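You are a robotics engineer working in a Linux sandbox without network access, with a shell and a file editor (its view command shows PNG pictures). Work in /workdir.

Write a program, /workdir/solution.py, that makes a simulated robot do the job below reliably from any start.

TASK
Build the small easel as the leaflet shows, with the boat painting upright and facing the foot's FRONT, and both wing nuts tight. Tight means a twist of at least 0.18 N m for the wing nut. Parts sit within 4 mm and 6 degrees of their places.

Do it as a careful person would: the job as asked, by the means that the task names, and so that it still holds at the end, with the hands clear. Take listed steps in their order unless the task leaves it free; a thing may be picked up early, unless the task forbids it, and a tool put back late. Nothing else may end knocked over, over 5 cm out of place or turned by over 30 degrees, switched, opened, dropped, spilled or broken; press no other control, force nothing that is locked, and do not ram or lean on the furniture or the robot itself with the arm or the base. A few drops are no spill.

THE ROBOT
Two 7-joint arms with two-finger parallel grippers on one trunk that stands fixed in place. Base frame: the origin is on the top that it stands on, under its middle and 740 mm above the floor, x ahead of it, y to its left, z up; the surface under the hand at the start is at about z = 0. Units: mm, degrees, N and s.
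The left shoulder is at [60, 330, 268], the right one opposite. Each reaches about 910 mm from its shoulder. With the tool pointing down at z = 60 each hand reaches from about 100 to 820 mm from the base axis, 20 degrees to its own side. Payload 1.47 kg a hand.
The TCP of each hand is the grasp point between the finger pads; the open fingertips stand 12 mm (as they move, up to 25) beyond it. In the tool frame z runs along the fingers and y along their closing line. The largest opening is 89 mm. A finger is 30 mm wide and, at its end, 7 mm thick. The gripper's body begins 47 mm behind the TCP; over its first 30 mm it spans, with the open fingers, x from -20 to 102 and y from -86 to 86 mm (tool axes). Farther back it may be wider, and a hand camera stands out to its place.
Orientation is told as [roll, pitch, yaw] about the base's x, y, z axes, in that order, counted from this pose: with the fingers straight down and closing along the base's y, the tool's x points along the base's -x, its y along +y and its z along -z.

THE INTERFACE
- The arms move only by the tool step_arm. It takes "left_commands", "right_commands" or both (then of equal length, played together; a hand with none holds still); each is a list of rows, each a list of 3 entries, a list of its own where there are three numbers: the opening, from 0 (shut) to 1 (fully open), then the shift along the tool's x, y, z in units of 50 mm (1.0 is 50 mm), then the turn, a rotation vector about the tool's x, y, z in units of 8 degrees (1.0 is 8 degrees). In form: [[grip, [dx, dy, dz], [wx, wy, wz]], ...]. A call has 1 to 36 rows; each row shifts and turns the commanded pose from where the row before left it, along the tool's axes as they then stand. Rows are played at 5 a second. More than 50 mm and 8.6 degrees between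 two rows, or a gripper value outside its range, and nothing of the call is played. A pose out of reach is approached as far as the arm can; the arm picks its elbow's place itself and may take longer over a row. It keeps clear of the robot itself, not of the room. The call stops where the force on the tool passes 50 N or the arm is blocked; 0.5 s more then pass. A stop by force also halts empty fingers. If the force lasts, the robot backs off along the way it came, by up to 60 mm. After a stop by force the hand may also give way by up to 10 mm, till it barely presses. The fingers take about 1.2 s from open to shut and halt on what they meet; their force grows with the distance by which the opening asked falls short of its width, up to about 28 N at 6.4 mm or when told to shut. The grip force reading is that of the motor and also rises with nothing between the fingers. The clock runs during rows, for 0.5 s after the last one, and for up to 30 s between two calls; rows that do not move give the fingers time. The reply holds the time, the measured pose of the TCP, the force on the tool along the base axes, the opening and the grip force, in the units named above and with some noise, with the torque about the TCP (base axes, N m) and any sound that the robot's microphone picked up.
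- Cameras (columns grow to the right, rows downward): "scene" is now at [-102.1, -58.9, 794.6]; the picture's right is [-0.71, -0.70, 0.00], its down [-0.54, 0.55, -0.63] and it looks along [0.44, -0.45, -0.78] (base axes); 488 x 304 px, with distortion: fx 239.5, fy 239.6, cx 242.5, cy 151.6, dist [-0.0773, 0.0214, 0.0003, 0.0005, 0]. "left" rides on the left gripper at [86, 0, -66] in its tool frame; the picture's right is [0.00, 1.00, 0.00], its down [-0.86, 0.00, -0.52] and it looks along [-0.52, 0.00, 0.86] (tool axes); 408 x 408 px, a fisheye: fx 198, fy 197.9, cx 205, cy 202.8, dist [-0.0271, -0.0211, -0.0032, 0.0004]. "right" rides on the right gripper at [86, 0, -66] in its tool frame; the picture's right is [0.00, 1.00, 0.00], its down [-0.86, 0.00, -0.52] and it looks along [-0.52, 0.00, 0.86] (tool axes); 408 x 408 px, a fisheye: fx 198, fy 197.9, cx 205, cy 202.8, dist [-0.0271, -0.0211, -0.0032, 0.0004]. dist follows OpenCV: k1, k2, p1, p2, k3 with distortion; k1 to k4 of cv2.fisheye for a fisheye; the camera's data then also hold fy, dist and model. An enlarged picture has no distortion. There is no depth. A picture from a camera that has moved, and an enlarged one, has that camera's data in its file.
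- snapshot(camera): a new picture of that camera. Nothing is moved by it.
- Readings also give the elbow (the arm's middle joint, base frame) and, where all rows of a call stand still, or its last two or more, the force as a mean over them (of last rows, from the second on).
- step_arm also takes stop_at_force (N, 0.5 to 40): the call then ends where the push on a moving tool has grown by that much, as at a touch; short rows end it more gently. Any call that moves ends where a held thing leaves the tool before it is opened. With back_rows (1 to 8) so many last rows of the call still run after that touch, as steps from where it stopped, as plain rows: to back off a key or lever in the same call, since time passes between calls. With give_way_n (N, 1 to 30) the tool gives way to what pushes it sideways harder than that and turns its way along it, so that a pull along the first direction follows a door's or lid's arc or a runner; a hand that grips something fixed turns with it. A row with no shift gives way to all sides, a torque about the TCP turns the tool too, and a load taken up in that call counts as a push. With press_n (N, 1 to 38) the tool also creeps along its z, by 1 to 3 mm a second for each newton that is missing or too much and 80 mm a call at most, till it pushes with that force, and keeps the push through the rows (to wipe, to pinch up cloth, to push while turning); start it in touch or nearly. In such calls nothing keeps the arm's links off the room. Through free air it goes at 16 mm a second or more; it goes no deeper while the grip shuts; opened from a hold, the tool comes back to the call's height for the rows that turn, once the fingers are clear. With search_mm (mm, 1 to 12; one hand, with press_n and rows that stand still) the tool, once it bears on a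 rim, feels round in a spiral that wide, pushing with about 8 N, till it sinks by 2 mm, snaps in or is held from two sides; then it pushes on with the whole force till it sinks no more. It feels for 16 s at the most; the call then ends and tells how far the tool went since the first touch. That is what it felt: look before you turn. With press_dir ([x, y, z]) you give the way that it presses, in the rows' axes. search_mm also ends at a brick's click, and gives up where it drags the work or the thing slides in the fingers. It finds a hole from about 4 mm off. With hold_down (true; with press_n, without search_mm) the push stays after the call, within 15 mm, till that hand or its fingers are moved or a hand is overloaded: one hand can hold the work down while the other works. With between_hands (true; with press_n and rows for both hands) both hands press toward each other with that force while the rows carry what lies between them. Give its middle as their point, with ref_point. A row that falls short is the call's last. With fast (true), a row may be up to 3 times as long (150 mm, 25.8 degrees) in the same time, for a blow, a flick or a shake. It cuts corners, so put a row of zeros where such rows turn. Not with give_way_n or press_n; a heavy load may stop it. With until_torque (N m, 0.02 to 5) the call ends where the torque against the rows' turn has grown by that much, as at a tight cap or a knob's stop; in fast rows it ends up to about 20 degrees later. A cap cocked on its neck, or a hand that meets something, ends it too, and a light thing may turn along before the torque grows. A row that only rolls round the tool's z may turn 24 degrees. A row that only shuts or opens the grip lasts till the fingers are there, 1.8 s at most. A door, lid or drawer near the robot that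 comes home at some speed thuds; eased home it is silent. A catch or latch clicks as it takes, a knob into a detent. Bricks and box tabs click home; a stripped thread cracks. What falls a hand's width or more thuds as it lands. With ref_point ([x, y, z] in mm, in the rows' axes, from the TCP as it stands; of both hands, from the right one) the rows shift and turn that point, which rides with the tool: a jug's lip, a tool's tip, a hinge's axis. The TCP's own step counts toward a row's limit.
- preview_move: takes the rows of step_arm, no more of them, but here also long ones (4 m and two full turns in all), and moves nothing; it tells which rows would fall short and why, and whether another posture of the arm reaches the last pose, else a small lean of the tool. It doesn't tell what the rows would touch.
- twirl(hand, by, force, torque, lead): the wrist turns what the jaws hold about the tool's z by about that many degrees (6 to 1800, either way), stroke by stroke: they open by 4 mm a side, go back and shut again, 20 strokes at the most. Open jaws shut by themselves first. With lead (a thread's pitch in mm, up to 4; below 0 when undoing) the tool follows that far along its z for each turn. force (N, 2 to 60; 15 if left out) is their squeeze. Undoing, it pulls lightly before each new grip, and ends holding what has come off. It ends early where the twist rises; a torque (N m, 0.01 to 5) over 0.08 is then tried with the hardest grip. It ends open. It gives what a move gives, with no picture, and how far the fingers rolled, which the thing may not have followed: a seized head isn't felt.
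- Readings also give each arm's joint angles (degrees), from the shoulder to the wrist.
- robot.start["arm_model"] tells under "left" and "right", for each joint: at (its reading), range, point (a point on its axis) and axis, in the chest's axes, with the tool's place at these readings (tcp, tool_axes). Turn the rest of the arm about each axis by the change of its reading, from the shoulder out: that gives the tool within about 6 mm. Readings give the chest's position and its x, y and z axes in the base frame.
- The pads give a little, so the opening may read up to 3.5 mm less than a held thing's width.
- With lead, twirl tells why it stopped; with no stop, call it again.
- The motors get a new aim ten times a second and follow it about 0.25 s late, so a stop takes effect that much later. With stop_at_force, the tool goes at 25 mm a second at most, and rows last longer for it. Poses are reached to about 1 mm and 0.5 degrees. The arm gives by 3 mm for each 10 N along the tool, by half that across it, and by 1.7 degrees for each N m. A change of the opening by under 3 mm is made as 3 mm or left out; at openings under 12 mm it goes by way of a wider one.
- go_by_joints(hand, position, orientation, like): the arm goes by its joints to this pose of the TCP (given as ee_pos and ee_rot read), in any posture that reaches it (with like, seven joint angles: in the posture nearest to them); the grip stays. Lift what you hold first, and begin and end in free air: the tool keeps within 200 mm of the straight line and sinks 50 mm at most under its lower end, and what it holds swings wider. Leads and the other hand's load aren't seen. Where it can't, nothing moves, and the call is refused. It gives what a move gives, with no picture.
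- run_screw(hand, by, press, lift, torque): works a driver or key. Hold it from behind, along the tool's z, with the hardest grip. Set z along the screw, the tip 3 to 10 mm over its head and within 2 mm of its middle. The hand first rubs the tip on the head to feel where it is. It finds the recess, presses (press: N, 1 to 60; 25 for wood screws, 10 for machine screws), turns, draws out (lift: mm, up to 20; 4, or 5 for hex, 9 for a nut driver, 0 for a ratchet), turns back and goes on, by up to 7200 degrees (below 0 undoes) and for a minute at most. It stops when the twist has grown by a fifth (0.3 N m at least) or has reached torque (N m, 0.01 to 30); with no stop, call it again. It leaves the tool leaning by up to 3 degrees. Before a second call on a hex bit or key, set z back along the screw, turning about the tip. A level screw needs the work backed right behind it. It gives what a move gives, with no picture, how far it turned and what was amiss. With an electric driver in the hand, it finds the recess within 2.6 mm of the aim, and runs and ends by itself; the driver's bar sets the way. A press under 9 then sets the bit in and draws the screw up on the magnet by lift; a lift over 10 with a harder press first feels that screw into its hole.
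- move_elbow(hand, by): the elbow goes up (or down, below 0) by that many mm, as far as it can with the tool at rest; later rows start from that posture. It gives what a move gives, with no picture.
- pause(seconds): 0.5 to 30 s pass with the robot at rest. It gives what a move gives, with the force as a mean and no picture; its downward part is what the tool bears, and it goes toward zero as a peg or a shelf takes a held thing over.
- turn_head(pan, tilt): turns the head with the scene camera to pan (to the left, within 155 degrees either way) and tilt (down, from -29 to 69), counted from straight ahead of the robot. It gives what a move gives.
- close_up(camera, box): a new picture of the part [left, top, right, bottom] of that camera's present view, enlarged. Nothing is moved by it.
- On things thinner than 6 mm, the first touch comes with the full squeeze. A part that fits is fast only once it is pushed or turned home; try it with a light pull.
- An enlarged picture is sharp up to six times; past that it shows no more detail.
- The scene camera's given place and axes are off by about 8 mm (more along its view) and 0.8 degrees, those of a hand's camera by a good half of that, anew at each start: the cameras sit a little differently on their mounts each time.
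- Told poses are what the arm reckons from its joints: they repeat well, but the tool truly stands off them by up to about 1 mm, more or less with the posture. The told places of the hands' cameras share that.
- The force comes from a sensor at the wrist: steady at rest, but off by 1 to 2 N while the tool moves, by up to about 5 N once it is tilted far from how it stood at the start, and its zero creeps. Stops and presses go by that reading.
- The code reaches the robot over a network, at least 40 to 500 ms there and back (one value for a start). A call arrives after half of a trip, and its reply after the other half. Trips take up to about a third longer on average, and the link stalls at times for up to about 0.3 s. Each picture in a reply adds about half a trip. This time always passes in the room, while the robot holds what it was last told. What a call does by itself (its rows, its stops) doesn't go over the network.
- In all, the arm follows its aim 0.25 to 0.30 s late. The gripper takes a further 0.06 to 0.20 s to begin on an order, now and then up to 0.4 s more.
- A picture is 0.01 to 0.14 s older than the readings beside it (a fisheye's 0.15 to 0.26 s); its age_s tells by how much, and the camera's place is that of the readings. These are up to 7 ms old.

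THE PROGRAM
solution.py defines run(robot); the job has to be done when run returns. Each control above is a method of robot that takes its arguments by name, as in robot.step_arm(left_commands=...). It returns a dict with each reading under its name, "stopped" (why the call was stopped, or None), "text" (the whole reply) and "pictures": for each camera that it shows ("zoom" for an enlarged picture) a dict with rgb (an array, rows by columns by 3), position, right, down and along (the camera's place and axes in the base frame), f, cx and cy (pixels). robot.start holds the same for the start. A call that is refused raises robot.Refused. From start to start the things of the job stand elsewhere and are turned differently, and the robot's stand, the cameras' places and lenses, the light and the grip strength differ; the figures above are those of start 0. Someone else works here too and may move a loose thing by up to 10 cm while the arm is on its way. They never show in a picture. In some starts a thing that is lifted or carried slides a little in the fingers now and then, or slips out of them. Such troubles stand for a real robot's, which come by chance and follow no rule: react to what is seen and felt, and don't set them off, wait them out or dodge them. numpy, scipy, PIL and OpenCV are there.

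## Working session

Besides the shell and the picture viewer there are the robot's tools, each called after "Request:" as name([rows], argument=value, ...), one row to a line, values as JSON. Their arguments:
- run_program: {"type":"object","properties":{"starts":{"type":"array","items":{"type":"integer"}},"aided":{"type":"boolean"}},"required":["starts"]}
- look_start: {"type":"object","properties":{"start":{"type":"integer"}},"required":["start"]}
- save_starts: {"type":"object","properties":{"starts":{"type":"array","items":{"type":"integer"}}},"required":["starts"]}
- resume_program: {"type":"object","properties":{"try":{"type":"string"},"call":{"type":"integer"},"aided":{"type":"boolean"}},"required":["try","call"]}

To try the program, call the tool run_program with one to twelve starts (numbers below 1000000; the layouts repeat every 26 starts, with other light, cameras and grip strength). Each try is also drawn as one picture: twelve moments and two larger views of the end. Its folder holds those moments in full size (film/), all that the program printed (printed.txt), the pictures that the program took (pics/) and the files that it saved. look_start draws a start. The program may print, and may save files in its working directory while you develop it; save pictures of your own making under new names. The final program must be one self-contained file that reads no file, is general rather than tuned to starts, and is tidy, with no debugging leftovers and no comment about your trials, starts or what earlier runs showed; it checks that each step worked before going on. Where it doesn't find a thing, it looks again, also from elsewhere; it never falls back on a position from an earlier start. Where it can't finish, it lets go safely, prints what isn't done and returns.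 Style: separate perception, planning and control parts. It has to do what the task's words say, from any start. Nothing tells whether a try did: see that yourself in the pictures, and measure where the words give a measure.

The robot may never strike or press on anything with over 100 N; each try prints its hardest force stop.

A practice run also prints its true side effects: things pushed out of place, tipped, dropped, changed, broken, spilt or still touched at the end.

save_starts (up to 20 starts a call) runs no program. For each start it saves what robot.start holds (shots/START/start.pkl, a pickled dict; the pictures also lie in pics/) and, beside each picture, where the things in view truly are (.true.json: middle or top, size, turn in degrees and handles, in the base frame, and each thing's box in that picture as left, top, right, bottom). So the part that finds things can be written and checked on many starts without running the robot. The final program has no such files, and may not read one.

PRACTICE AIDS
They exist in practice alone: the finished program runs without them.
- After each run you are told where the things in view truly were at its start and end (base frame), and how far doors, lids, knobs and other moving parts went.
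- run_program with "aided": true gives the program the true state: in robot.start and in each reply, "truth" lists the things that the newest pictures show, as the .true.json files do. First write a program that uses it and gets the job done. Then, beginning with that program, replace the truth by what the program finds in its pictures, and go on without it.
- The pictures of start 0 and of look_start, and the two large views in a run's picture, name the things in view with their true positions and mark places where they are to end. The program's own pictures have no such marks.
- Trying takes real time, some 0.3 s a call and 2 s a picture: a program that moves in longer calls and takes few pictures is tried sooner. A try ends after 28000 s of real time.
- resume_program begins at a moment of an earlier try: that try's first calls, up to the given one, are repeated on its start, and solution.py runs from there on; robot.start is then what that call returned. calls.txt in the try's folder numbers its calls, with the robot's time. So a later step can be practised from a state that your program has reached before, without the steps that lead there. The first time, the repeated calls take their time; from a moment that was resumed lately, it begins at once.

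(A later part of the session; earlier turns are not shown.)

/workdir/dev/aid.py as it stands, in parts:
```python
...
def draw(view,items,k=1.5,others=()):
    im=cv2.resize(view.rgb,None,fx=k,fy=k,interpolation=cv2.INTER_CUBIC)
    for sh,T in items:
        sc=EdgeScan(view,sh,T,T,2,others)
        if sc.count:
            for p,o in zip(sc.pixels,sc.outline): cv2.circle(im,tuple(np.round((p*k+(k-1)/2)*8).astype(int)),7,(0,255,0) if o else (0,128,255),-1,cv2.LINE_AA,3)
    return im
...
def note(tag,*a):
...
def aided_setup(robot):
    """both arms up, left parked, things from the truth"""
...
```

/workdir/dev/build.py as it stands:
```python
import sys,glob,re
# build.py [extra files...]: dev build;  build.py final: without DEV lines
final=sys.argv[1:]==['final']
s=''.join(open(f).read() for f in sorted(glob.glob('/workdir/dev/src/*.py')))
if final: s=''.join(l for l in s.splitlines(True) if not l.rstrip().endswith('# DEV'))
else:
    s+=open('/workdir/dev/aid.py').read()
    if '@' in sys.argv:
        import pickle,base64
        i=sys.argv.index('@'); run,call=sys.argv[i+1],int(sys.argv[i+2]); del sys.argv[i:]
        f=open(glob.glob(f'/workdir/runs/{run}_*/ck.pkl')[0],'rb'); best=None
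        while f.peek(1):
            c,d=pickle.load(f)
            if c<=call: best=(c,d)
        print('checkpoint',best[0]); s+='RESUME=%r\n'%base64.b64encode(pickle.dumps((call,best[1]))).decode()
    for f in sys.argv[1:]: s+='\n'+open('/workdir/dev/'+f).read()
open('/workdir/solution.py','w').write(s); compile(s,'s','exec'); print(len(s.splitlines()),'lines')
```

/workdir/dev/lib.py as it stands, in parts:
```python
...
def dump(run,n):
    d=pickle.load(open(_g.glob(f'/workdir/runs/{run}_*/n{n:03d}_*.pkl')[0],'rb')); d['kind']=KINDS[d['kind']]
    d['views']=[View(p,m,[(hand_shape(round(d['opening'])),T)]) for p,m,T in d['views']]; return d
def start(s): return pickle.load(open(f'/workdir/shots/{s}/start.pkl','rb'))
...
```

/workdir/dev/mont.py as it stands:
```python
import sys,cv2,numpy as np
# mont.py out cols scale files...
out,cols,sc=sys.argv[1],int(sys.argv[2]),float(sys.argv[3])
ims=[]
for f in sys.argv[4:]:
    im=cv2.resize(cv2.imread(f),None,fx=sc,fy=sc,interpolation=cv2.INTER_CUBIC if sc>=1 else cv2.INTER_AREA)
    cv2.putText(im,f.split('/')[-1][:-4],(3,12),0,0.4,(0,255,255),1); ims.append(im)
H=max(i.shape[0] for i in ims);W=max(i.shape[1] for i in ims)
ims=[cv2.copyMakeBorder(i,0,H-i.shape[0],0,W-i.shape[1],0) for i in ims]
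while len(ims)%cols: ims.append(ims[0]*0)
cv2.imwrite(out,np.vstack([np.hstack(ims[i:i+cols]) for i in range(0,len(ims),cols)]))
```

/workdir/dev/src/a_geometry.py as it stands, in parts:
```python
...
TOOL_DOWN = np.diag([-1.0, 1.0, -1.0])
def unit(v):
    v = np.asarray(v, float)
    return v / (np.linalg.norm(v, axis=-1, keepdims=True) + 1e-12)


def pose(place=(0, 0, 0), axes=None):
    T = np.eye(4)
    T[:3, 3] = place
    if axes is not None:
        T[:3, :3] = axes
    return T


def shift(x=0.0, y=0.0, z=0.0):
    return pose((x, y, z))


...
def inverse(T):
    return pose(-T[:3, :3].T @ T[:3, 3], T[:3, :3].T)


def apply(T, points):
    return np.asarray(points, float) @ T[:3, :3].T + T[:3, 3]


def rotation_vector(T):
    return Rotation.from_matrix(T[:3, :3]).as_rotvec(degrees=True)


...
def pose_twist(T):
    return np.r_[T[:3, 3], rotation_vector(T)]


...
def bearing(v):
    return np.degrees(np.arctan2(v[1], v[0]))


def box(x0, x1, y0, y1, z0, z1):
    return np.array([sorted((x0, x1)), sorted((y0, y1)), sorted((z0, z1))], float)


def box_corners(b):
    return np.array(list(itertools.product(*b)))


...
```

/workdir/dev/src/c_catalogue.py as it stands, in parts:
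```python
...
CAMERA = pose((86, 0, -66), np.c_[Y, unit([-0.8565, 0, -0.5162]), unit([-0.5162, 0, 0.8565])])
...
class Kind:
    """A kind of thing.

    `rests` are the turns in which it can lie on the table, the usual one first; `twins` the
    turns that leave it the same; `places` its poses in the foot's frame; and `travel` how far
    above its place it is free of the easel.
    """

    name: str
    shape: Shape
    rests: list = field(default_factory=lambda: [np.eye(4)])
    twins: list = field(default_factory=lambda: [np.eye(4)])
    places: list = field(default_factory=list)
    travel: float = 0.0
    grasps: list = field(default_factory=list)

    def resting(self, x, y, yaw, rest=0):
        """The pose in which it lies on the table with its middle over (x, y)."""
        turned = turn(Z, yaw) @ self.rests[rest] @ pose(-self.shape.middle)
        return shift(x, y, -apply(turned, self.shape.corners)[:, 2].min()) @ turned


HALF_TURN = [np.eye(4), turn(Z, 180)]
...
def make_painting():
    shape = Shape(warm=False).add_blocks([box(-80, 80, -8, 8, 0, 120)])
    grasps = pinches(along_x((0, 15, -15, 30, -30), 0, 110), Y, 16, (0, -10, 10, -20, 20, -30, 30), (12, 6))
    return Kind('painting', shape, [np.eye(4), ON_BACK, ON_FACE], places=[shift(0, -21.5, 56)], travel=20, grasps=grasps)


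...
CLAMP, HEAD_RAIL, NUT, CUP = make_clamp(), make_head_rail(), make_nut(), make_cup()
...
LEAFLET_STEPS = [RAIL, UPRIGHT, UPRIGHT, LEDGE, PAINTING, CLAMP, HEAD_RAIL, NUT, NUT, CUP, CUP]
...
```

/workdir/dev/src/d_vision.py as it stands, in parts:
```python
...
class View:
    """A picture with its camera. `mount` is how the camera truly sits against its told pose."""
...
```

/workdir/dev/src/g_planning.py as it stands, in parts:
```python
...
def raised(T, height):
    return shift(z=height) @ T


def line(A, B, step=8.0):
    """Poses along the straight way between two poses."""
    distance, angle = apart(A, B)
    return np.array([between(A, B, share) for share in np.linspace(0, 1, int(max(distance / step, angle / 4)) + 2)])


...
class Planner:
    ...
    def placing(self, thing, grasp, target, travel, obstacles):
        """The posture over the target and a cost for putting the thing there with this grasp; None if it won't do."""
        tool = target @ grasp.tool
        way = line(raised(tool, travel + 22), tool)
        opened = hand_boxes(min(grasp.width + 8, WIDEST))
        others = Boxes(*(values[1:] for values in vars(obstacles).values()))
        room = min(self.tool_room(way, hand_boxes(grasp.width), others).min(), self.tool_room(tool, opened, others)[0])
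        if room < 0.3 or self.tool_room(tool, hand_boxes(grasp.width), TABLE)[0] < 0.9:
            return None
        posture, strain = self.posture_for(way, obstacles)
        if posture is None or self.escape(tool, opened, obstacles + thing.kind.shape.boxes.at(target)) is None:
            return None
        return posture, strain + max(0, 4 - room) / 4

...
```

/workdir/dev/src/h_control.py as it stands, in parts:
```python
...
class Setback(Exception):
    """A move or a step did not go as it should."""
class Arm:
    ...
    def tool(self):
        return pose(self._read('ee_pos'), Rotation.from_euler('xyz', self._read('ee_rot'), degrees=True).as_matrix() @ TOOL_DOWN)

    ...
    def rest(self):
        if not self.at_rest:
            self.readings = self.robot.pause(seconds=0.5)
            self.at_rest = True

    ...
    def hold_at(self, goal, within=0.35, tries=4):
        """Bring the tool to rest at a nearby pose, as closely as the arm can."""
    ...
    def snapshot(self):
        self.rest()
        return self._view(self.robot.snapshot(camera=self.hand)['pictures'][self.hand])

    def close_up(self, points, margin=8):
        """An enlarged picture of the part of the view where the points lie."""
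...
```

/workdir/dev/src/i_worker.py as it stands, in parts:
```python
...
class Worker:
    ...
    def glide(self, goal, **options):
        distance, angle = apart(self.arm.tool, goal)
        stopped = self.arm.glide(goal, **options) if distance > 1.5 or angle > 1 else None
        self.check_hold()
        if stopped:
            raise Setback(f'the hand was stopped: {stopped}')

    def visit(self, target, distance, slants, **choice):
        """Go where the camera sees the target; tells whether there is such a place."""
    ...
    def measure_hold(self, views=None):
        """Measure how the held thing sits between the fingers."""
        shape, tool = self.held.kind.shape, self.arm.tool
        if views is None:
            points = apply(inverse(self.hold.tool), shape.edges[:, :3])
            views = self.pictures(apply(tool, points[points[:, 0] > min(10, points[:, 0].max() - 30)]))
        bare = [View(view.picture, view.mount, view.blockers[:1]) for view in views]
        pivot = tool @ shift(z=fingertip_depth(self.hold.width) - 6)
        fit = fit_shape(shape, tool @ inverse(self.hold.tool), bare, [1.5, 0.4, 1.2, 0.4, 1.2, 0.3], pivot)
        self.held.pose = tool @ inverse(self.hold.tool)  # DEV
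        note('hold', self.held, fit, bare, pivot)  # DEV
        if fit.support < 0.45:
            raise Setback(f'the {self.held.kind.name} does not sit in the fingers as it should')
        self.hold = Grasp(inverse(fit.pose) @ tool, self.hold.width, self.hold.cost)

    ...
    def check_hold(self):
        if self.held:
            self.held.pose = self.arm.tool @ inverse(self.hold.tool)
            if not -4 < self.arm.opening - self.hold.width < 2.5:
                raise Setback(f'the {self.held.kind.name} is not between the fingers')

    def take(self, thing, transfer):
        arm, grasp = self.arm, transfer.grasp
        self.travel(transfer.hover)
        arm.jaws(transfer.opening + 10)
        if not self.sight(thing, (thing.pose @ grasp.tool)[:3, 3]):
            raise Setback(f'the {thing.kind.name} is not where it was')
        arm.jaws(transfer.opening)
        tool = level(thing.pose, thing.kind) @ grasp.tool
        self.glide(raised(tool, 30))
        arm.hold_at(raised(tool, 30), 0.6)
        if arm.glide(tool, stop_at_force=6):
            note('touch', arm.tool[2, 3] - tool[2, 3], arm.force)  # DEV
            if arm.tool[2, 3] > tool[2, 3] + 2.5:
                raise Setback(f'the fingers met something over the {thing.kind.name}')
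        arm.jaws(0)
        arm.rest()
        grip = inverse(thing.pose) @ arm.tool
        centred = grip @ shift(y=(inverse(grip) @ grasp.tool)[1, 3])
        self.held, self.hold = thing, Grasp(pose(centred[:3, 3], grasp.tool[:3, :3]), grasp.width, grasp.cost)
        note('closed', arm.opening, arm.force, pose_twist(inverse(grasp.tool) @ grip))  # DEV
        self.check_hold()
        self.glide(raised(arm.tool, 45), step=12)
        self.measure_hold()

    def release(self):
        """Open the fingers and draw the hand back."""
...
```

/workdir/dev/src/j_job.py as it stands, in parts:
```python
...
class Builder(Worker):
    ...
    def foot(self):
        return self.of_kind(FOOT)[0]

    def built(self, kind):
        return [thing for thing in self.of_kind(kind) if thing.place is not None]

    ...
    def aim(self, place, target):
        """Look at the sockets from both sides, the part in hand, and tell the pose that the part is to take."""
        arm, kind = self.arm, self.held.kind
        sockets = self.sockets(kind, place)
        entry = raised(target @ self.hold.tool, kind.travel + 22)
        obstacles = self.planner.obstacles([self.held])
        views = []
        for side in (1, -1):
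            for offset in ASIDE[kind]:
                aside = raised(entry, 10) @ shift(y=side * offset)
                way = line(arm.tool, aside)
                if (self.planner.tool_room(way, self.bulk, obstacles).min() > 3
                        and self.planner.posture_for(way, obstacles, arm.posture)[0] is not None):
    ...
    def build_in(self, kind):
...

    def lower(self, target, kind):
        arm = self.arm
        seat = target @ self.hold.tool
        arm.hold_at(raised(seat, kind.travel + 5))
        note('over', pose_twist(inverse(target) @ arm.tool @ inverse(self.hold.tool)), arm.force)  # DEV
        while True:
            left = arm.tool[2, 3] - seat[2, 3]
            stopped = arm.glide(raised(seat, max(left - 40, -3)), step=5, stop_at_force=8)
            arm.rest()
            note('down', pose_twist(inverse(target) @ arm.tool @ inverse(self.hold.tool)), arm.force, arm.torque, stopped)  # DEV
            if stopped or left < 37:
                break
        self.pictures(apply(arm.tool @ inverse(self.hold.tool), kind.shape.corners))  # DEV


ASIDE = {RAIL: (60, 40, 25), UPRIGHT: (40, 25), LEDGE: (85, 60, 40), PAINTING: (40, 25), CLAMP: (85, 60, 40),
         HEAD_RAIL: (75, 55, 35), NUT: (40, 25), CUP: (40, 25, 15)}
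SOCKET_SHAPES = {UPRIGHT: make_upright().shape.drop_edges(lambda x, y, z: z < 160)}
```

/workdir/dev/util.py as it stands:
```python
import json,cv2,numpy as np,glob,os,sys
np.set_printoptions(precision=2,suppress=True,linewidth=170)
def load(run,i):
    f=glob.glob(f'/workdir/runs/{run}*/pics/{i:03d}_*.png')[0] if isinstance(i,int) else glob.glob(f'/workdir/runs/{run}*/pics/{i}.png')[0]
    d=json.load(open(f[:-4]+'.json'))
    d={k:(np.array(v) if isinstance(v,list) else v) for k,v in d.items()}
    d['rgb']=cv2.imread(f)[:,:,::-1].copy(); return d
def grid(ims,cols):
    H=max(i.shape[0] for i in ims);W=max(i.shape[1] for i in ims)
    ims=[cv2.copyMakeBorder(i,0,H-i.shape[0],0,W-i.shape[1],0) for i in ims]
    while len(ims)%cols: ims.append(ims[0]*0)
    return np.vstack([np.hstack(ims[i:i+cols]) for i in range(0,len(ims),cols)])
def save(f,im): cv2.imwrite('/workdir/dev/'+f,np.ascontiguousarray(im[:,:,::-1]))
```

```bash
cd /workdir/dev && cat > t.py <<'E'
from lib import *
for run,ns in (('015',range(1,13)),):
  for n in ns:
    d=dump(run,n)
    for v in d['views']:
        print(n,pose_twist(inverse(v.blockers[0][1]@CAMERA)@v.told),v.picture.get('age_s'))
E
python t.py; sed -n 60,82p /workdir/runs/015_start7/calls.txt | cut -c1-200; python mont.py m.png 2 0.8 /workdir/runs/015_start7/n00[2468]_hold.jpg
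```

```text
1 [ 0.12 -0.44 -0.68 -0.01  0.03 -0.15] 0.176
1 [ 0.06 -0.51 -0.72 -0.01  0.03 -0.15] 0.172
2 [-0.31 -0.39 -0.41  0.02  0.07 -0.08] 0.176
2 [-0.37 -0.46 -0.45  0.02  0.07 -0.08] 0.162
3 [-0.14 -0.05 -0.5  -0.05  0.07 -0.12] 0.176
3 [-0.14 -0.05 -0.5  -0.05  0.07 -0.13] 0.189
3 [-0.48 -0.37 -0.34 -0.07  0.04 -0.09] 0.16
3 [-0.55 -0.43 -0.37 -0.07  0.04 -0.09] 0.159
4 [-0.18 -0.18 -0.4  -0.1   0.03 -0.12] 0.188
4 [-0.18 -0.18 -0.4  -0.1   0.03 -0.12] 0.187
5 [ 0.05 -0.56 -0.43  0.01 -0.07 -0.08] 0.17
5 [ 0.05 -0.56 -0.43  0.01 -0.07 -0.08] 0.192
6 [-0.31 -0.5  -0.43 -0.04 -0.07 -0.14] 0.18
6 [-0.31 -0.5  -0.43 -0.04 -0.07 -0.14] 0.165
7 [ 0.2  -0.07 -0.26 -0.08  0.1  -0.  ] 0.17
7 [-0.08 -0.26 -0.12 -0.07  0.11  0.01] 0.166
8 [-0.   -0.33 -0.06 -0.08  0.14  0.04] 0.187
8 [-0.   -0.33 -0.06 -0.08  0.14  0.04] 0.186
9 [-0.09 -0.63 -0.17 -0.06 -0.03 -0.08] 0.167
9 [-0.09 -0.63 -0.17 -0.06 -0.03 -0.08] 0.166
10 [-0.18 -0.53  0.01 -0.05 -0.04 -0.07] 0.159
10 [-0.18 -0.53  0.01 -0.05 -0.04 -0.07] 0.168
11 [ 0.   -0.33 -0.73  0.01  0.11 -0.06] 0.162
11 [-0.28 -0.24 -0.76  0.01  0.11 -0.04] 0.159
12 [-0.36 -0.3  -0.79  0.01  0.15 -0.06] 0.182
12 [-0.36 -0.4  -0.77  0.01  0.15 -0.06] 0.191
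60 72.8 s close_up
61 74.7 s step_arm
62 75.8 s pause
63 76.0 s close_up
64 76.2 s close_up
65 77.7 s step_arm
66 79.0 s pause
67 79.1 s snapshot
68 79.3 s close_up
69 80.2 s step_arm
70 81.4 s pause
71 82.2 s step_arm
72 83.4 s pause
73 84.3 s step_arm
74 85.4 s pause
75 86.2 s step_arm
76 87.4 s pause
77 89.5 s step_arm
78 90.6 s pause
79 90.7 s snapshot
80 90.9 s close_up
81 92.9 s step_arm
82 94.0 s step_arm
```

View /workdir/dev/m.png

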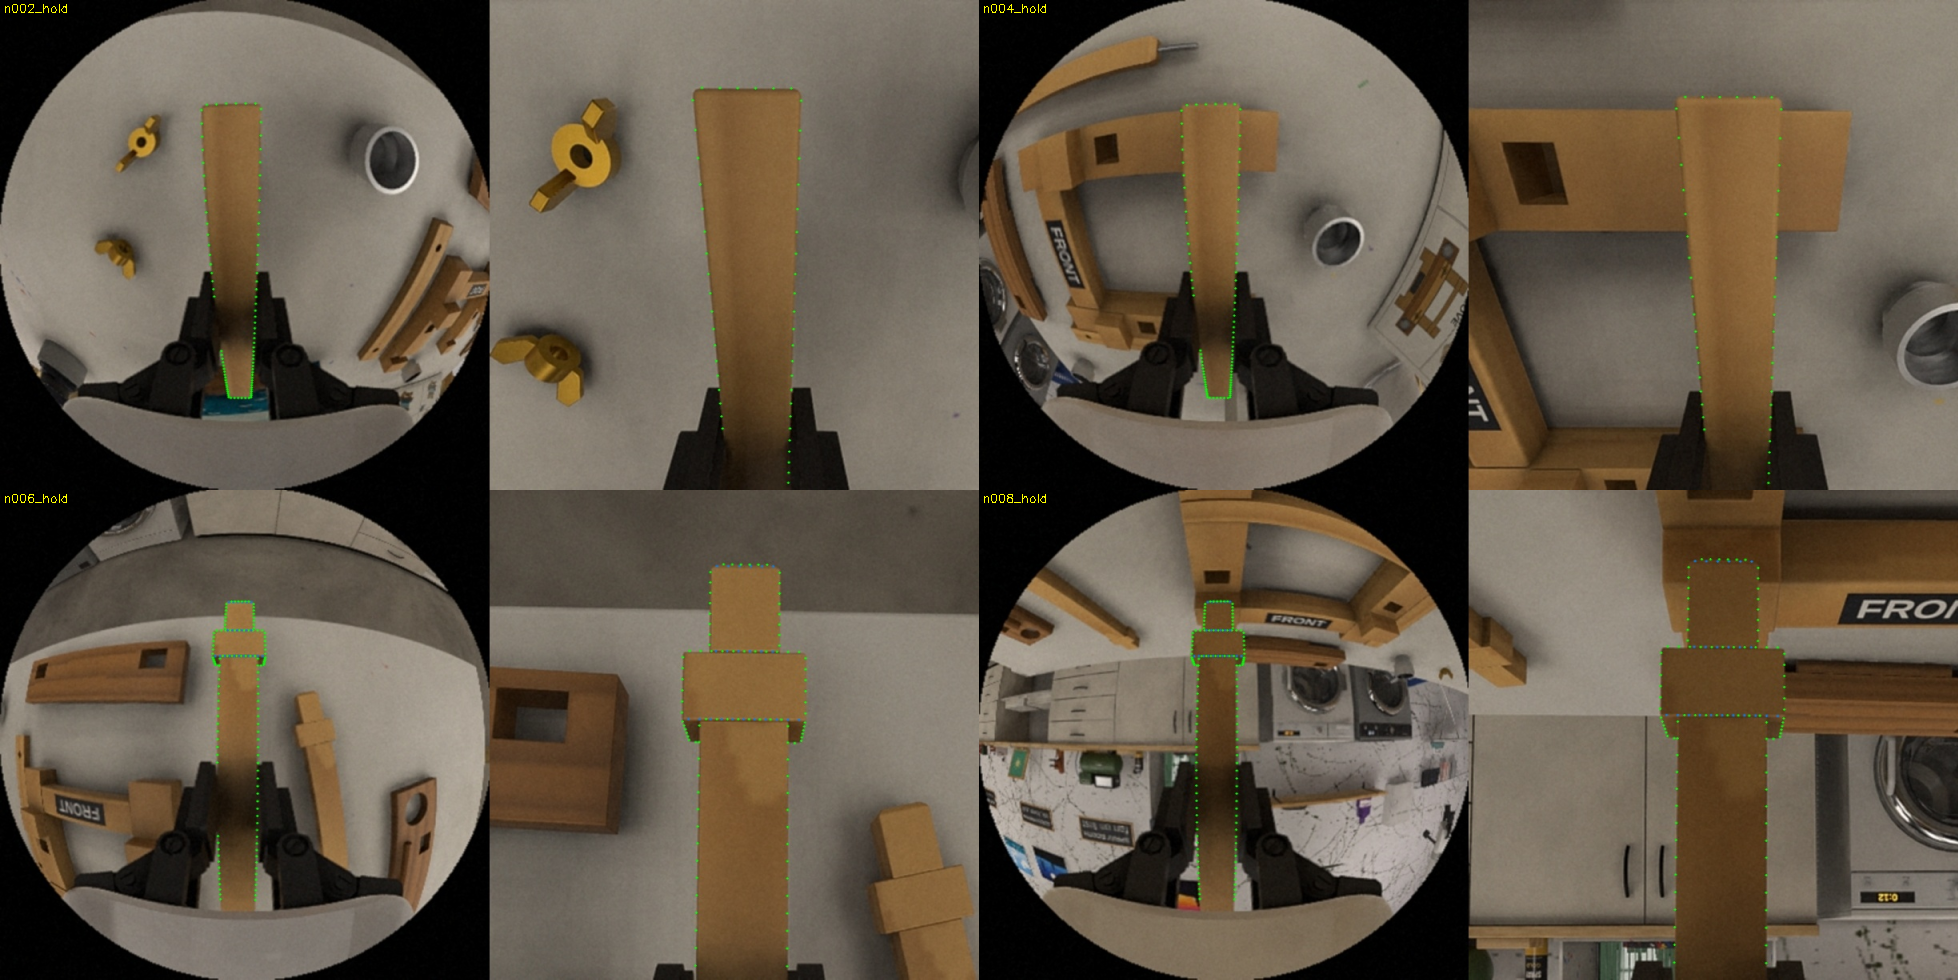

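```bash
cd /workdir/dev && cat > t.py <<'E'
from lib import *
for run,ns in (('015',range(1,13)),):
  for n in ns:
    d=dump(run,n)
    for v in d['views'][::-2]:
        T=v.blockers[0][1]; C=v.told@inverse(CAMERA)
        print(n,C[:3,3]-T[:3,3],rotation_vector(C@inverse(T)),'| tool frame',pose_twist(inverse(T)@C),T[:3,3].round())
for s in range(6):
    r=start(s); T=pose(r['right_ee_pos'],Rotation.from_euler('xyz',r['right_ee_rot'],degrees=True).as_matrix()@TOOL_DOWN)
    v=View(r['pictures']['right']); print(pose_twist(inverse(T@CAMERA)@v.told), (inverse(T)@v.told)[:3].T.ravel())
E
python t.py; cat /workdir/runs/015_start7/pics/$(ls /workdir/runs/015_start7/pics | grep json | sed -n 20p)
```

```text
1 [0.66 0.5  0.36] [0.02 0.04 0.14] | tool frame [ 0.8   0.22 -0.36  0.05 -0.01 -0.14] [394.  -6.  84.]
2 [0.24 0.63 0.13] [ 0.   -0.03  0.11] | tool frame [ 0.65 -0.19 -0.13 -0.02  0.02 -0.11] [394.  -5.  73.]
3 [ 0.63 -0.03  0.21] [0.06 0.04 0.1 ] | tool frame [ 0.47 -0.42 -0.2   0.01 -0.07 -0.1 ] [ 554. -256.   93.]
3 [ 0.12 -0.21  0.48] [0.04 0.03 0.14] | tool frame [ 0.23  0.06 -0.48  0.01 -0.05 -0.14] [ 472. -343.   94.]
4 [ 0.2  -0.14  0.41] [0.1  0.05 0.12] | tool frame [ 0.24 -0.04 -0.41  0.03 -0.1  -0.12] [ 514. -300.   83.]
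5 [0.38 0.4  0.45] [0.05 0.03 0.09] | tool frame [ 0.71 -0.01 -0.05  0.1   0.01 -0.04] [ 700. -294.   87.]
6 [0.03 0.51 0.48] [0.01 0.07 0.14] | tool frame [ 0.59 -0.33 -0.17  0.13 -0.04 -0.08] [ 698. -295.   77.]
7 [-0.19 -0.06 -0.13] [ 0.06 -0.04  0.11] | tool frame [ 0.21  0.1  -0.07 -0.1  -0.07 -0.05] [ 616. -350.  178.]
8 [-0.24  0.06 -0.18] [ 0.09 -0.03  0.13] | tool frame [ 0.22  0.22 -0.   -0.14 -0.08 -0.04] [ 588. -322.  168.]
9 [0.16 0.44 0.33] [-0.05  0.04  0.08] | tool frame [ 0.56 -0.09  0.09  0.07 -0.06 -0.05] [ 718. -381.   86.]
10 [0.06 0.46 0.14] [-0.03  0.04  0.08] | tool frame [ 0.4  -0.19  0.2   0.07 -0.05 -0.04] [ 716. -380.   76.]
11 [ 0.5   0.61 -0.07] [0.02 0.   0.11] | tool frame [ 0.61 -0.06 -0.51 -0.07  0.01 -0.09] [ 491. -164.  184.]
12 [ 0.53  0.64 -0.22] [0.02 0.   0.16] | tool frame [ 0.75 -0.06 -0.43 -0.1   0.01 -0.13] [ 519. -191.  174.]
[-0.2  -0.59 -0.41 -0.08 -0.03 -0.02] [  0.     1.     0.    -0.86   0.    -0.52  -0.52  -0.     0.86  86.72  -0.2  -66.05]
[-0.3  -0.42 -0.31 -0.07 -0.04  0.01] [ -0.     1.     0.    -0.86  -0.    -0.52  -0.52  -0.     0.86  86.52  -0.3  -66.05]
[ 0.   -0.37 -0.52 -0.07  0.    0.01] [ -0.     1.    -0.    -0.86  -0.    -0.52  -0.52   0.     0.86  86.58   0.   -66.25]
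[ 0.45 -0.6  -0.36 -0.09 -0.09 -0.06] [  0.     1.     0.    -0.86   0.    -0.52  -0.52  -0.     0.86  86.7    0.45 -66.  ]
[ 0.47 -0.45 -0.44 -0.07 -0.03  0.01] [ -0.     1.     0.    -0.86  -0.    -0.52  -0.52  -0.     0.86  86.62   0.47 -66.15]
[ 0.13 -0.58 -0.58  0.   -0.07 -0.05] [  0.     1.     0.    -0.86   0.    -0.52  -0.52  -0.     0.86  86.8    0.13 -66.2 ]
{"position": [615.7, -315.3, 159.9], "right": [-0.6909, -0.723, -0.0037], "down": [-0.624, 0.5936, 0.5083], "along": [-0.3653, 0.3535, -0.8612], "f": 427.5, "cx": -63.8, "cy": 471.0, "age_s": 0.16}
```

```bash
cd /workdir/dev && python - <<'E'
p='src/i_worker.py'; s=open(p).read()
s=s.replace("[1.5, 0.4, 1.2, 0.4, 1.2, 0.3], pivot)","[0.8, 0.4, 0.8, 0.3, 0.5, 0.3], pivot)")
s=s.replace("points[:, 0].max() - 30)]))","points[:, 0].max() - 30)]), wide=False)")
s=s.replace("        self.glide(raised(arm.tool, 45), step=12)\n        self.measure_hold()\n","        self.glide(raised(arm.tool, 45), step=12)\n")
open(p,'w').write(s)
E
cat > x2.py <<'E'
DUMP=True
def run(robot):
    b=aided_setup(robot); a=b.arm
    for k in range(6):
        r=a.readings=a.robot.pause(seconds=[.5,.5,2,5,10,.5][k]); p=a.robot.snapshot(camera='right')
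        print(np.array(r['right_ee_pos']),np.array(r['right_ee_rot']),p.get('right_ee_pos'),np.array(p['pictures']['right']['position']))
    for kind in LEAFLET_STEPS[3:7]: b.build_in(kind); note('done',kind.name)
E
python build.py x2.py @ 015 168
```

```text
checkpoint 168
1480 lines
```

Request:
resume_program(try="015_start7", call=168, aided=true)

```text
start 7: the program crashed; ended at 320 s after 96 calls; force stops 0; side effects: ez painting is still touched; picture: runs/016_start7/film.png
truly, at the start (base frame, mm): easel foot middle [551.0, -260.0, 22.0], turned 136.0 degrees; notched back rail middle [394.0, -6.0, 13.0], turned -127.0 degrees; easel upright middle [698.0, -296.0, 7.0], turned 136.0 degrees; dipper cup middle [499.0, 0.0, 16.0], turned -67.0 degrees; easel upright middle [720.0, -377.0, 7.0], turned 148.0 degrees; dipper cup middle [471.0, -362.0, 16.0], turned -11.0 degrees; easel ledge middle [732.0, -517.0, 11.0], turned -125.0 degrees; small boat painting middle [296.0, -157.0, 68.0], turned 163.0 degrees; canvas clamp middle [666.0, -135.0, 11.0], turned -48.0 degrees; head rail middle [482.0, -157.0, 6.0], turned -133.0 degrees; wing nut middle [396.0, 84.0, 11.0], turned -171.0 degrees; wing nut middle [320.0, 44.0, 9.0], turned -86.0 degrees; leaflet middle [370.0, -564.0, 133.0], turned 129.0 degrees; canvas holder middle [296.0, -157.0, 15.0], turned 163.0 degrees
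truly, at the end (base frame, mm): easel foot middle [551.0, -260.0, 22.0], turned 136.0 degrees; notched back rail middle [513.0, -300.0, 17.0], turned 136.0 degrees; easel upright middle [606.0, -305.0, 125.0], turned -44.0 degrees; dipper cup middle [499.0, 0.0, 16.0], turned -67.0 degrees; easel upright middle [505.0, -208.0, 125.0], turned 136.0 degrees; dipper cup middle [471.0, -362.0, 16.0], turned -11.0 degrees; easel ledge middle [565.0, -248.0, 55.0], turned 136.0 degrees; small boat painting middle [566.0, -243.0, 157.0], turned 136.0 degrees; canvas clamp middle [666.0, -135.0, 11.0], turned -48.0 degrees; head rail middle [482.0, -157.0, 6.0], turned -133.0 degrees; wing nut middle [396.0, 84.0, 11.0], turned -171.0 degrees; wing nut middle [320.0, 44.0, 9.0], turned -86.0 degrees; canvas holder middle [296.0, -157.0, 15.0], turned 163.0 degrees; leaflet middle [370.0, -564.0, 133.0], turned 129.0 degrees
[ 519.9 -191.8  282.1] [   0.3  -44.9 -133.7] None [ 594.3 -112.8  268.2]
[ 519.9 -191.8  282.1] [   0.3  -44.9 -133.7] None [ 594.3 -112.9  268.3]
[ 519.9 -191.8  282.1] [   0.3  -44.9 -133.7] None [ 594.3 -112.9  268.3]
[ 519.9 -191.8  282.1] [   0.3  -44.9 -133.7] None [ 594.3 -112.9  268.3]
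[ 519.9 -191.8  282.1] [   0.3  -44.9 -133.7] None [ 594.3 -112.9  268.3]
[ 519.9 -191.8  282.1] [   0.3  -44.9 -133.7] None [ 594.3 -112.9  268.3]
[180] plan ledge 0.0 0.73 28
[187] sight#1 ledge sup 0.90 n 640 [-0.33  0.47 -0.17  0.03 -0.02  0.5 ]
[199] closed 5.9 [ 0.2 -0.2  0.7] [-0.37  0.18  0.21 -0.1   0.06  0.1 ]
[212] socket#2 upright sup 0.92 n 210 [ 0.42 -0.4   0.52  0.04 -0.04 -0.51]
[212] socket#3 upright sup 0.88 n 214 [-0.9  -0.72  1.39  0.19 -0.08 -0.1 ]
[214] hold#4 ledge sup 0.85 n 277 [-0.81 -0.97  0.18  0.12 -0.26 -0.26]
[222] over [ -0.17   0.16 205.01   0.08   0.04  -0.02] [-0.2 -0.1 -1.1]
[224] down [ -0.39  -0.05 165.51   0.08   0.04  -0.02] [-0.1  0.  -1.1] [ 0.   -0.02 -0.01] None
[226] down [  0.39  -0.13 126.21   0.08   0.04  -0.02] [-0.4 -0.1 -0.9] [-0.01 -0.06  0.  ] None
[228] down [ 0.32  0.08 86.31  0.08  0.04 -0.02] [-0.2  0.1 -1. ] [-0.01 -0.04  0.01] None
[230] down [ 0.3  -0.17 46.88 -0.42 -0.26 -0.02] [-0.3  0.2 -0.8] [-0.01 -0.06  0.01] None
[232] down [ 0.32  0.08  7.31  0.08  0.04 -0.02] [-0.3 -0.1 -1. ] [ 0.01 -0.07  0.  ] None
[234] down [-0.96 -0.18 -0.59  0.08  0.04 -0.02] [-2.2  0.3  3.8] [-0.12 -0.15  0.  ] None
[238] done ledge
[238] plan painting 1.0 1.75 38
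[245] sight#5 painting sup 0.83 n 179 [-0.3   0.35 -0.14 -0.01 -0.03  0.77]
[259] closed 16.1 [-0.3  0.2  0.1] [ 0.15  0.61  0.04  0.14  0.07 -0.33]
[264] socket#6 ledge sup 0.00 n 0 [-0. -0.  0.  0.  0.  0.]
Traceback (most recent call last):
  File "solution.py", line 1480, in run
    for kind in LEAFLET_STEPS[3:7]: b.build_in(kind); note('done',kind.name)
                                    ~~~~~~~~~~^^^^^^
  File "solution.py", line 1374, in build_in
    target = self.aim(place, transfer.target)
  File "solution.py", line 1356, in aim
    raise Setback(f'the {host.kind.name} is not where it was')
<run_path>.Setback: the ledge is not where it was
```

```bash
cd /workdir/dev && python - <<'E'
p='src/c_catalogue.py'; s=open(p).read()
s=s.replace('''    turns that leave it the same; `places` its poses in the foot's frame; and `travel` how far
    above its place it is free of the easel.
''','''    turns that leave it the same; `places` its poses in the foot's frame; `travel` how far
    above its place it is free of the easel; and `stand_off` how far in front of that it waits.
''')
s=s.replace('''    grasps: list = field(default_factory=list)

''','''    grasps: list = field(default_factory=list)
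    stand_off: float = 0.0

    def waiting(self, target):
        """The pose in which it waits before it is lowered to the target."""
        return shift(z=self.travel + 22) @ target @ shift(y=-self.stand_off)

''')
s=s.replace("places=[shift(0, -21.5, 56)], travel=20, grasps=grasps)","places=[shift(0, -21.5, 56)], travel=12, grasps=grasps,\n                stand_off=28)")
open(p,'w').write(s)
p='src/g_planning.py'; s=open(p).read()
s=s.replace("        way = line(raised(tool, travel + 22), tool)\n","        way = np.vstack([line(thing.kind.waiting(target) @ grasp.tool, raised(tool, travel)), line(raised(tool, travel), tool)])\n")
open(p,'w').write(s)
p='src/j_job.py'; s=open(p).read()
s=s.replace("entry = raised(target @ self.hold.tool, kind.travel + 22)","entry = kind.waiting(target) @ self.hold.tool")
old=s[s.index("    def lower("):s.index("ASIDE = ")]
new='''    def lower(self, target, kind):
        """Lower the held part onto its seat; where it lands on a rim instead, try again a little aside."""
        arm = self.arm
        across = unit(arm.tool[:3, 1] * [1, 1, 0])
        height = kind.travel + 4
        for ahead, aside in PROBES:
            seat = pose(ahead * np.cross(across, Z) + aside * across) @ target @ self.hold.tool
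            arm.hold_at(raised(seat, height), 0.5, 3)
            stopped = arm.glide(raised(seat, -4), step=5, stop_at_force=6)
            arm.rest()
            self.check_hold()
            left = arm.tool[2, 3] - seat[2, 3]
            note('down', pose_twist(inverse(target) @ arm.tool @ inverse(self.hold.tool)), arm.force, arm.torque, stopped)  # DEV
            if left < 2:
                self.measure_hold()
                return
            height = left + 4
            self.glide(raised(arm.tool, 4))
        raise Setback(f'the {kind.name} does not go down into its place')


PROBES = [(0, 0), (1.8, 0), (-1.8, 0), (0, 1.5), (0, -1.5), (3.6, 0), (-3.6, 0)]
'''
s=s.replace(old,new)
open(p,'w').write(s)
E
cat > x2.py <<'E'
DUMP=True
def run(robot):
    b=aided_setup(robot); a=b.arm
    for kind in LEAFLET_STEPS[4:7]: b.build_in(kind); note('done',kind.name)
E
python build.py x2.py @ 016 238
```

```text
checkpoint 238
1490 lines
```

Request:
resume_program(try="016_start7", call=238, aided=true)

```text
start 7: the program crashed; ended at 449 s after 144 calls; force stops 0; side effects: ez clamp is still touched; picture: runs/017_start7/film.png
truly, at the start (base frame, mm): easel foot middle [551.0, -260.0, 22.0], turned 136.0 degrees; notched back rail middle [394.0, -6.0, 13.0], turned -127.0 degrees; easel upright middle [698.0, -296.0, 7.0], turned 136.0 degrees; dipper cup middle [499.0, 0.0, 16.0], turned -67.0 degrees; easel upright middle [720.0, -377.0, 7.0], turned 148.0 degrees; dipper cup middle [471.0, -362.0, 16.0], turned -11.0 degrees; easel ledge middle [732.0, -517.0, 11.0], turned -125.0 degrees; small boat painting middle [296.0, -157.0, 68.0], turned 163.0 degrees; canvas clamp middle [666.0, -135.0, 11.0], turned -48.0 degrees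; head rail middle [482.0, -157.0, 6.0], turned -133.0 degrees; wing nut middle [396.0, 84.0, 11.0], turned -171.0 degrees; wing nut middle [320.0, 44.0, 9.0], turned -86.0 degrees; leaflet middle [370.0, -564.0, 133.0], turned 129.0 degrees; canvas holder middle [296.0, -157.0, 15.0], turned 163.0 degrees
truly, at the end (base frame, mm): easel foot middle [551.0, -260.0, 22.0], turned 136.0 degrees; notched back rail middle [513.0, -300.0, 17.0], turned 136.0 degrees; easel upright middle [607.0, -307.0, 125.0], turned -44.0 degrees; dipper cup middle [499.0, 0.0, 16.0], turned -67.0 degrees; easel upright middle [507.0, -209.0, 125.0], turned 136.0 degrees; dipper cup middle [471.0, -362.0, 16.0], turned -11.0 degrees; easel ledge middle [565.0, -248.0, 55.0], turned 136.0 degrees; small boat painting middle [568.0, -244.0, 116.0], turned 136.0 degrees; canvas clamp middle [565.0, -253.0, 183.0], turned 136.0 degrees; head rail middle [482.0, -157.0, 6.0], turned -133.0 degrees; wing nut middle [396.0, 84.0, 11.0], turned -171.0 degrees; wing nut middle [320.0, 44.0, 9.0], turned -86.0 degrees; canvas holder middle [296.0, -157.0, 15.0], turned 163.0 degrees; leaflet middle [370.0, -564.0, 133.0], turned 129.0 degrees
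lamp sup 0.79 n 63 [-1.65  0.2   0.55  0.   -0.19 -0.02]
[327] down [-0.27  0.09  2.95 -0.    0.01 -0.25] [-0.8  0.5  0.2] [-0.06 -0.07 -0.01] stopped in row 17 (right hand): the force on the tool changed by as much as was asked; the commanded pose now lies on the row's line, as far along as the tool got
[337] down [ 2.39 -0.51  3.15 -0.1  -0.09  0.05] [ 0.1 -0.4 -0.1] [-0.02  0.01 -0.01] stopped in row 3 (right hand): the force on the tool changed by as much as was asked; the commanded pose now lies on the row's line, as far along as the tool got
[345] down [-1.71 -0.42  3.05 -0.1  -0.09  0.05] [-0.6  0.   0. ] [ 0.01 -0.06 -0.02] stopped in row 3 (right hand): the force on the tool changed by as much as was asked; the commanded pose now lies on the row's line, as far along as the tool got
[355] down [ 0.22  0.88  2.95 -0.1  -0.09  0.05] [-0.7 -0.2  0.2] [ 0.01 -0.09 -0.01] stopped in row 3 (right hand): the force on the tool changed by as much as was asked; the commanded pose now lies on the row's line, as far along as the tool got
[361] down [-0.23 -1.48  2.95  0.1   0.01 -0.35] [-0.6  0.   0.2] [-0.06 -0.03 -0.01] stopped in row 3 (right hand): the force on the tool changed by as much as was asked; the commanded pose now lies on the row's line, as far along as the tool got
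[371] down [ 3.34  0.18  2.95 -0.1   0.01 -0.24] [ 0.3 -0.3 -0.4] [-0.01 -0.05 -0.01] stopped in row 3 (right hand): the force on the tool changed by as much as was asked; the commanded pose now lies on the row's line, as far along as the tool got
[381] down [-3.89 -0.61  3.35 -0.    0.01 -0.25] [-0.7  0.2  0.3] [ 0.01 -0.06 -0.02] stopped in row 3 (right hand): the force on the tool changed by as much as was asked; the commanded pose now lies on the row's line, as far along as the tool got
Traceback (most recent call last):
  File "solution.py", line 1490, in run
    for kind in LEAFLET_STEPS[4:7]: b.build_in(kind); note('done',kind.name)
                                    ~~~~~~~~~~^^^^^^
  File "solution.py", line 1382, in build_in
    self.lower(target, kind)
    ~~~~~~~~~~^^^^^^^^^^^^^^
  File "solution.py", line 1404, in lower
    raise Setback(f'the {kind.name} does not go down into its place')
<run_path>.Setback: the canvas clamp does not go down into its place
```

```bash
cd /workdir/dev && head -14 /workdir/runs/017_start7/printed.txt | cut -c1-170; python mont.py m.png 2 0.55 /workdir/runs/017_start7/n00*.jpg; ls /workdir/runs/017_start7/film
```

```text
[238] plan painting 1.0 1.76 38
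[245] sight#1 painting sup 0.85 n 185 [-0.38  0.35 -0.08 -0.01 -0.02  0.78]
[259] closed 16.1 [-0.3  0.2  0.3] [-0.09  0.67 -0.07  0.13 -0.02  0.18]
[272] socket#2 ledge sup 1.00 n 452 [-0.14 -0.36  0.23  0.11 -0.02 -0.16]
[274] hold#3 painting sup 0.98 n 63 [-0.27 -0.61  0.34 -0.15  0.11 -0.12]
[282] down [ 0.05 -0.94 -0.65 -0.27  0.01 -0.12] [-0.4  0.1  0.3] [-0.06 -0.11 -0.01] stopped in row 5 (right hand): the force on the tool changed by as much as was asked
[283] hold#4 painting sup 1.00 n 66 [-0.71  0.27  0.32  0.05  0.24  0.07]
[285] done painting
[285] plan canvas clamp 0.0 0.56 68
[291] sight#5 canvas clamp sup 1.00 n 364 [-0.24 -0.03 -0.29  0.02  0.02  0.56]
[305] closed 45.8 [-0.5  0.2  0.2] [-0.78 -0.26  0.27 -0.1   0.17  0.16]
[317] socket#6 upright sup 0.91 n 208 [-0.04 -0.14  0.38 -0.   -0.06 -0.32]
[317] socket#7 upright sup 0.90 n 127 [-0.19  0.05 -0.09  0.08  0.01 -0.07]
[319] hold#8 canvas clamp sup 0.79 n 63 [-1.65  0.2   0.55  0.   -0.19 -0.02]
00_190s.png
01_203s.png
02_227s.png
03_240s.png
04_269s.png
05_284s.png
06_315s.png
07_332s.png
08_369s.png
09_390s.png
10_433s.png
11_449s.png
```

View /workdir/dev/m.png

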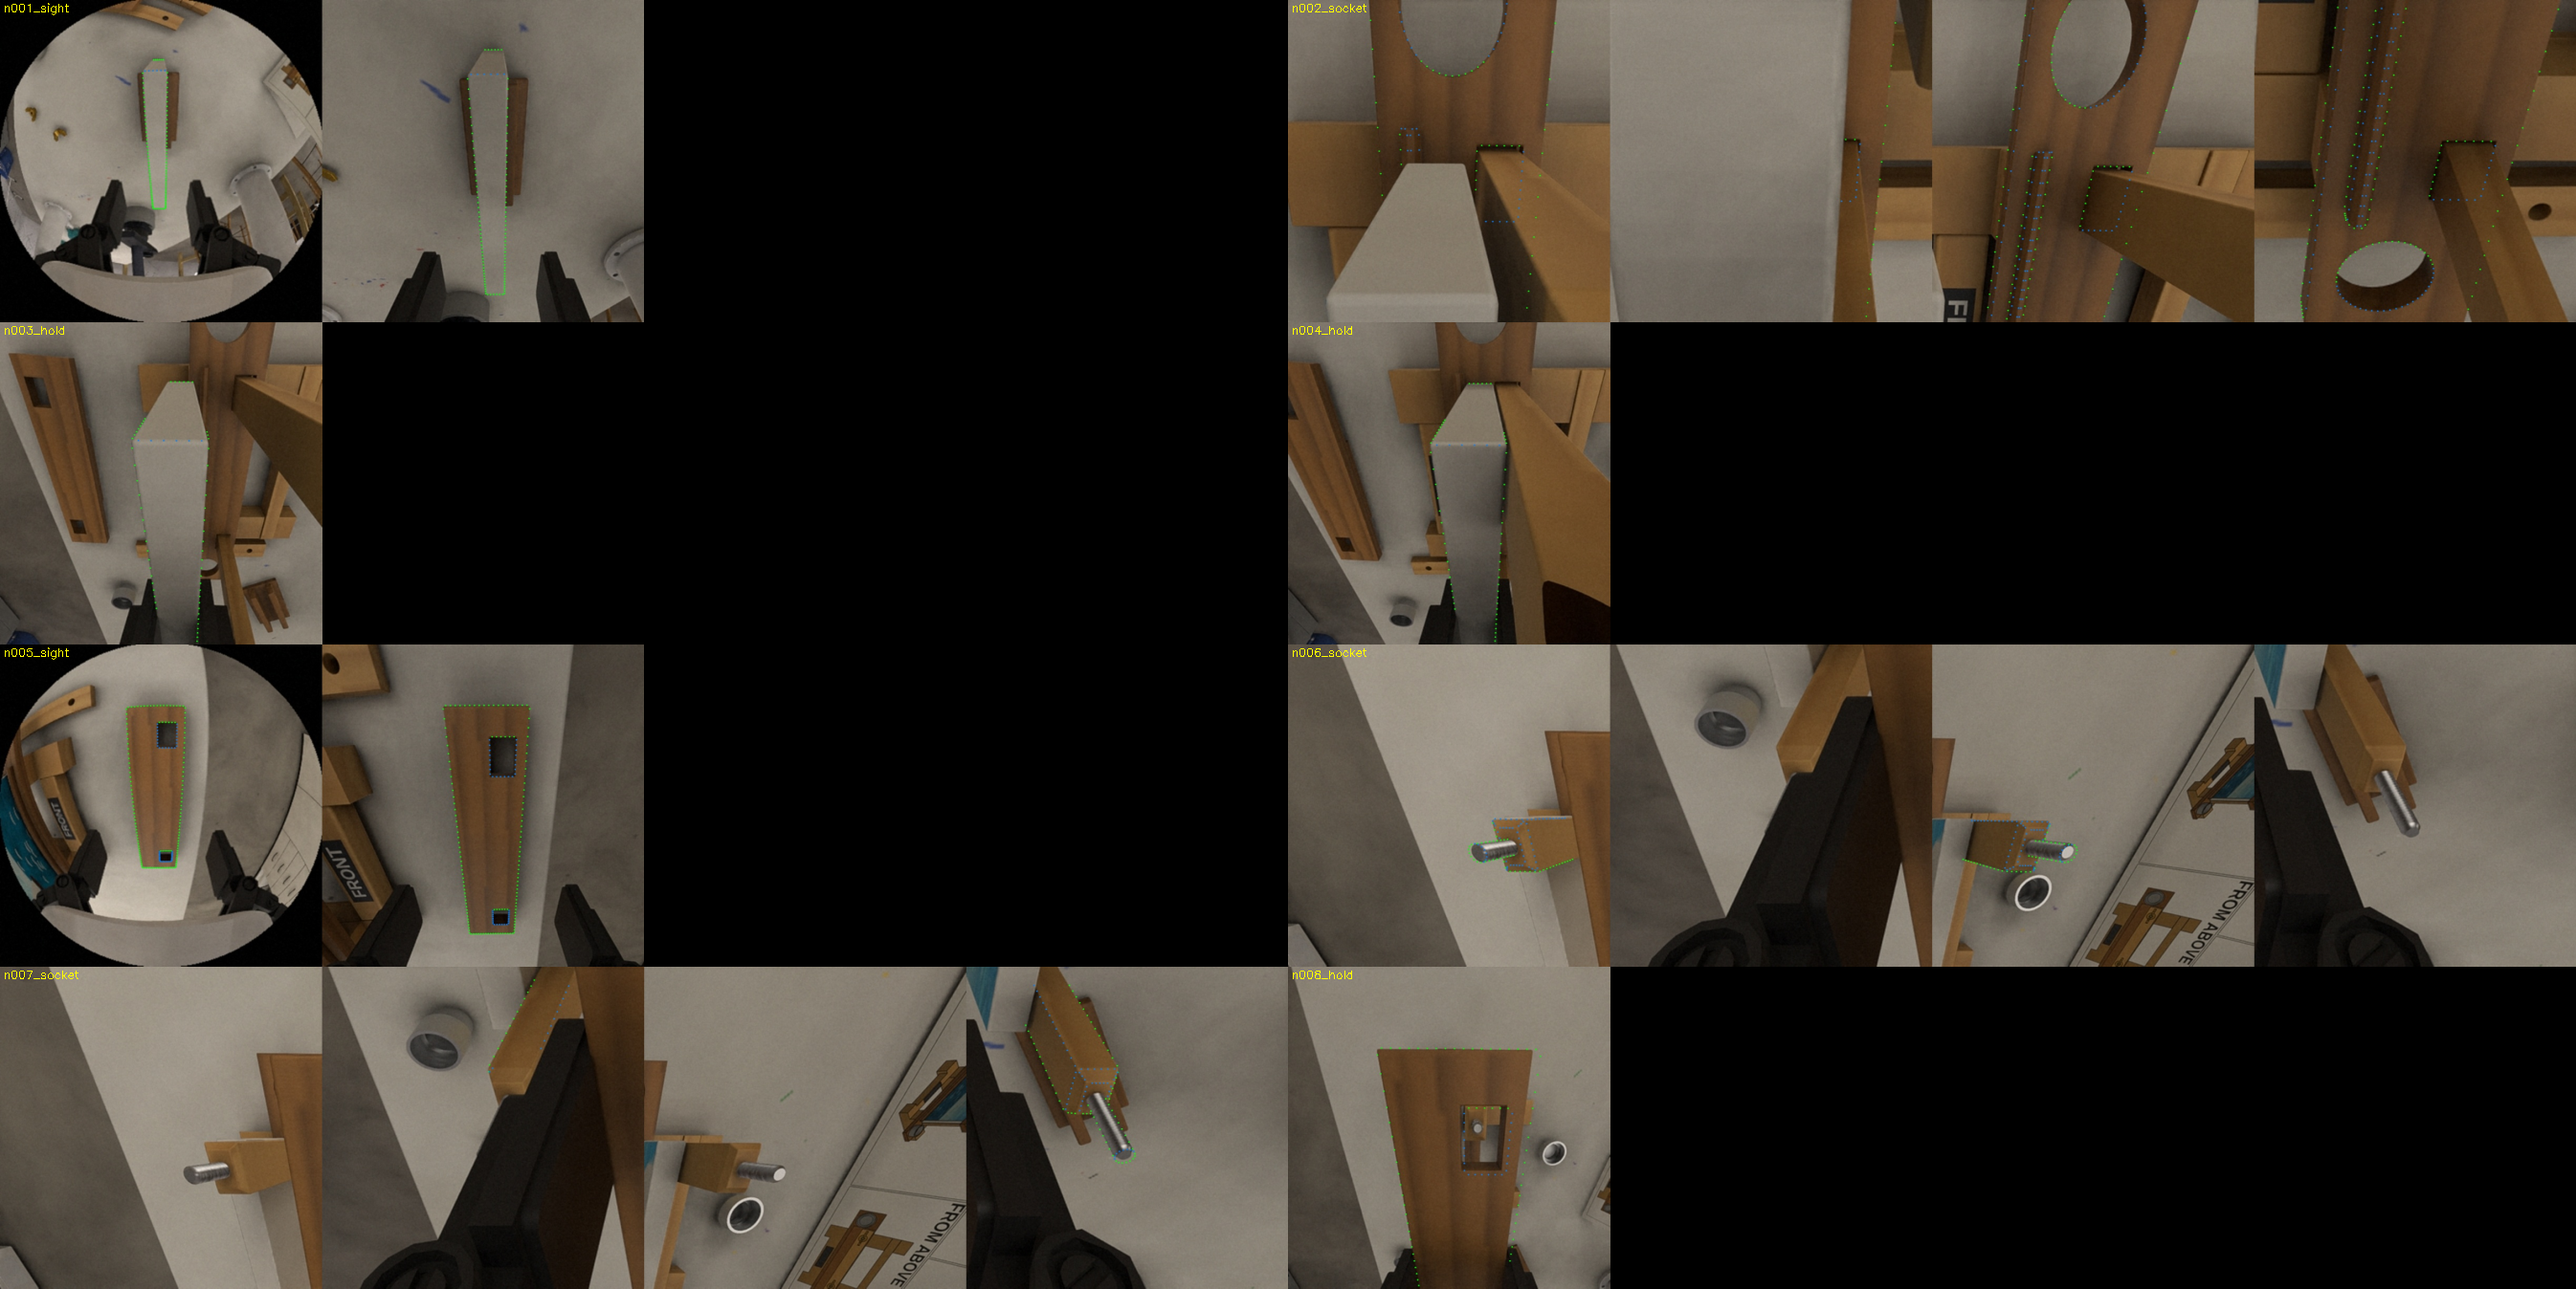

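```bash
cd /workdir/dev && cat > x2.py <<'E'
DUMP=True
def run(robot):
    b=aided_setup(robot); a=b.arm
    th=b.held; th.place=CLAMP.places[0]; b.release()
    F=b.foot.pose; yaw=bearing(F[:3,0]); k=0
    for p,slant,brg in (((0,-30,175),75,(0,180,90,270)),((95,-14,175),80,range(0,360,45)),((-95,-14,175),80,range(0,360,45))):
        P=apply(F,p); seen=0
        for br in brg:
            if b.visit(P,170,[slant],bearings=[yaw+br]):
                v=a.close_up(P+box_corners(box(-35,35,-35,35,-25,25))); k+=1
                cv2.imwrite(f'v{k}.jpg',draw(v,[(t.kind.shape,t.pose) for t in b.built(CLAMP)],1.3)[:,:,::-1]); print(k,p,br); seen+=1
                if seen>1: break
    note('looked')
E
python build.py x2.py @ 017 327
```

```text
checkpoint 327
1499 lines
```

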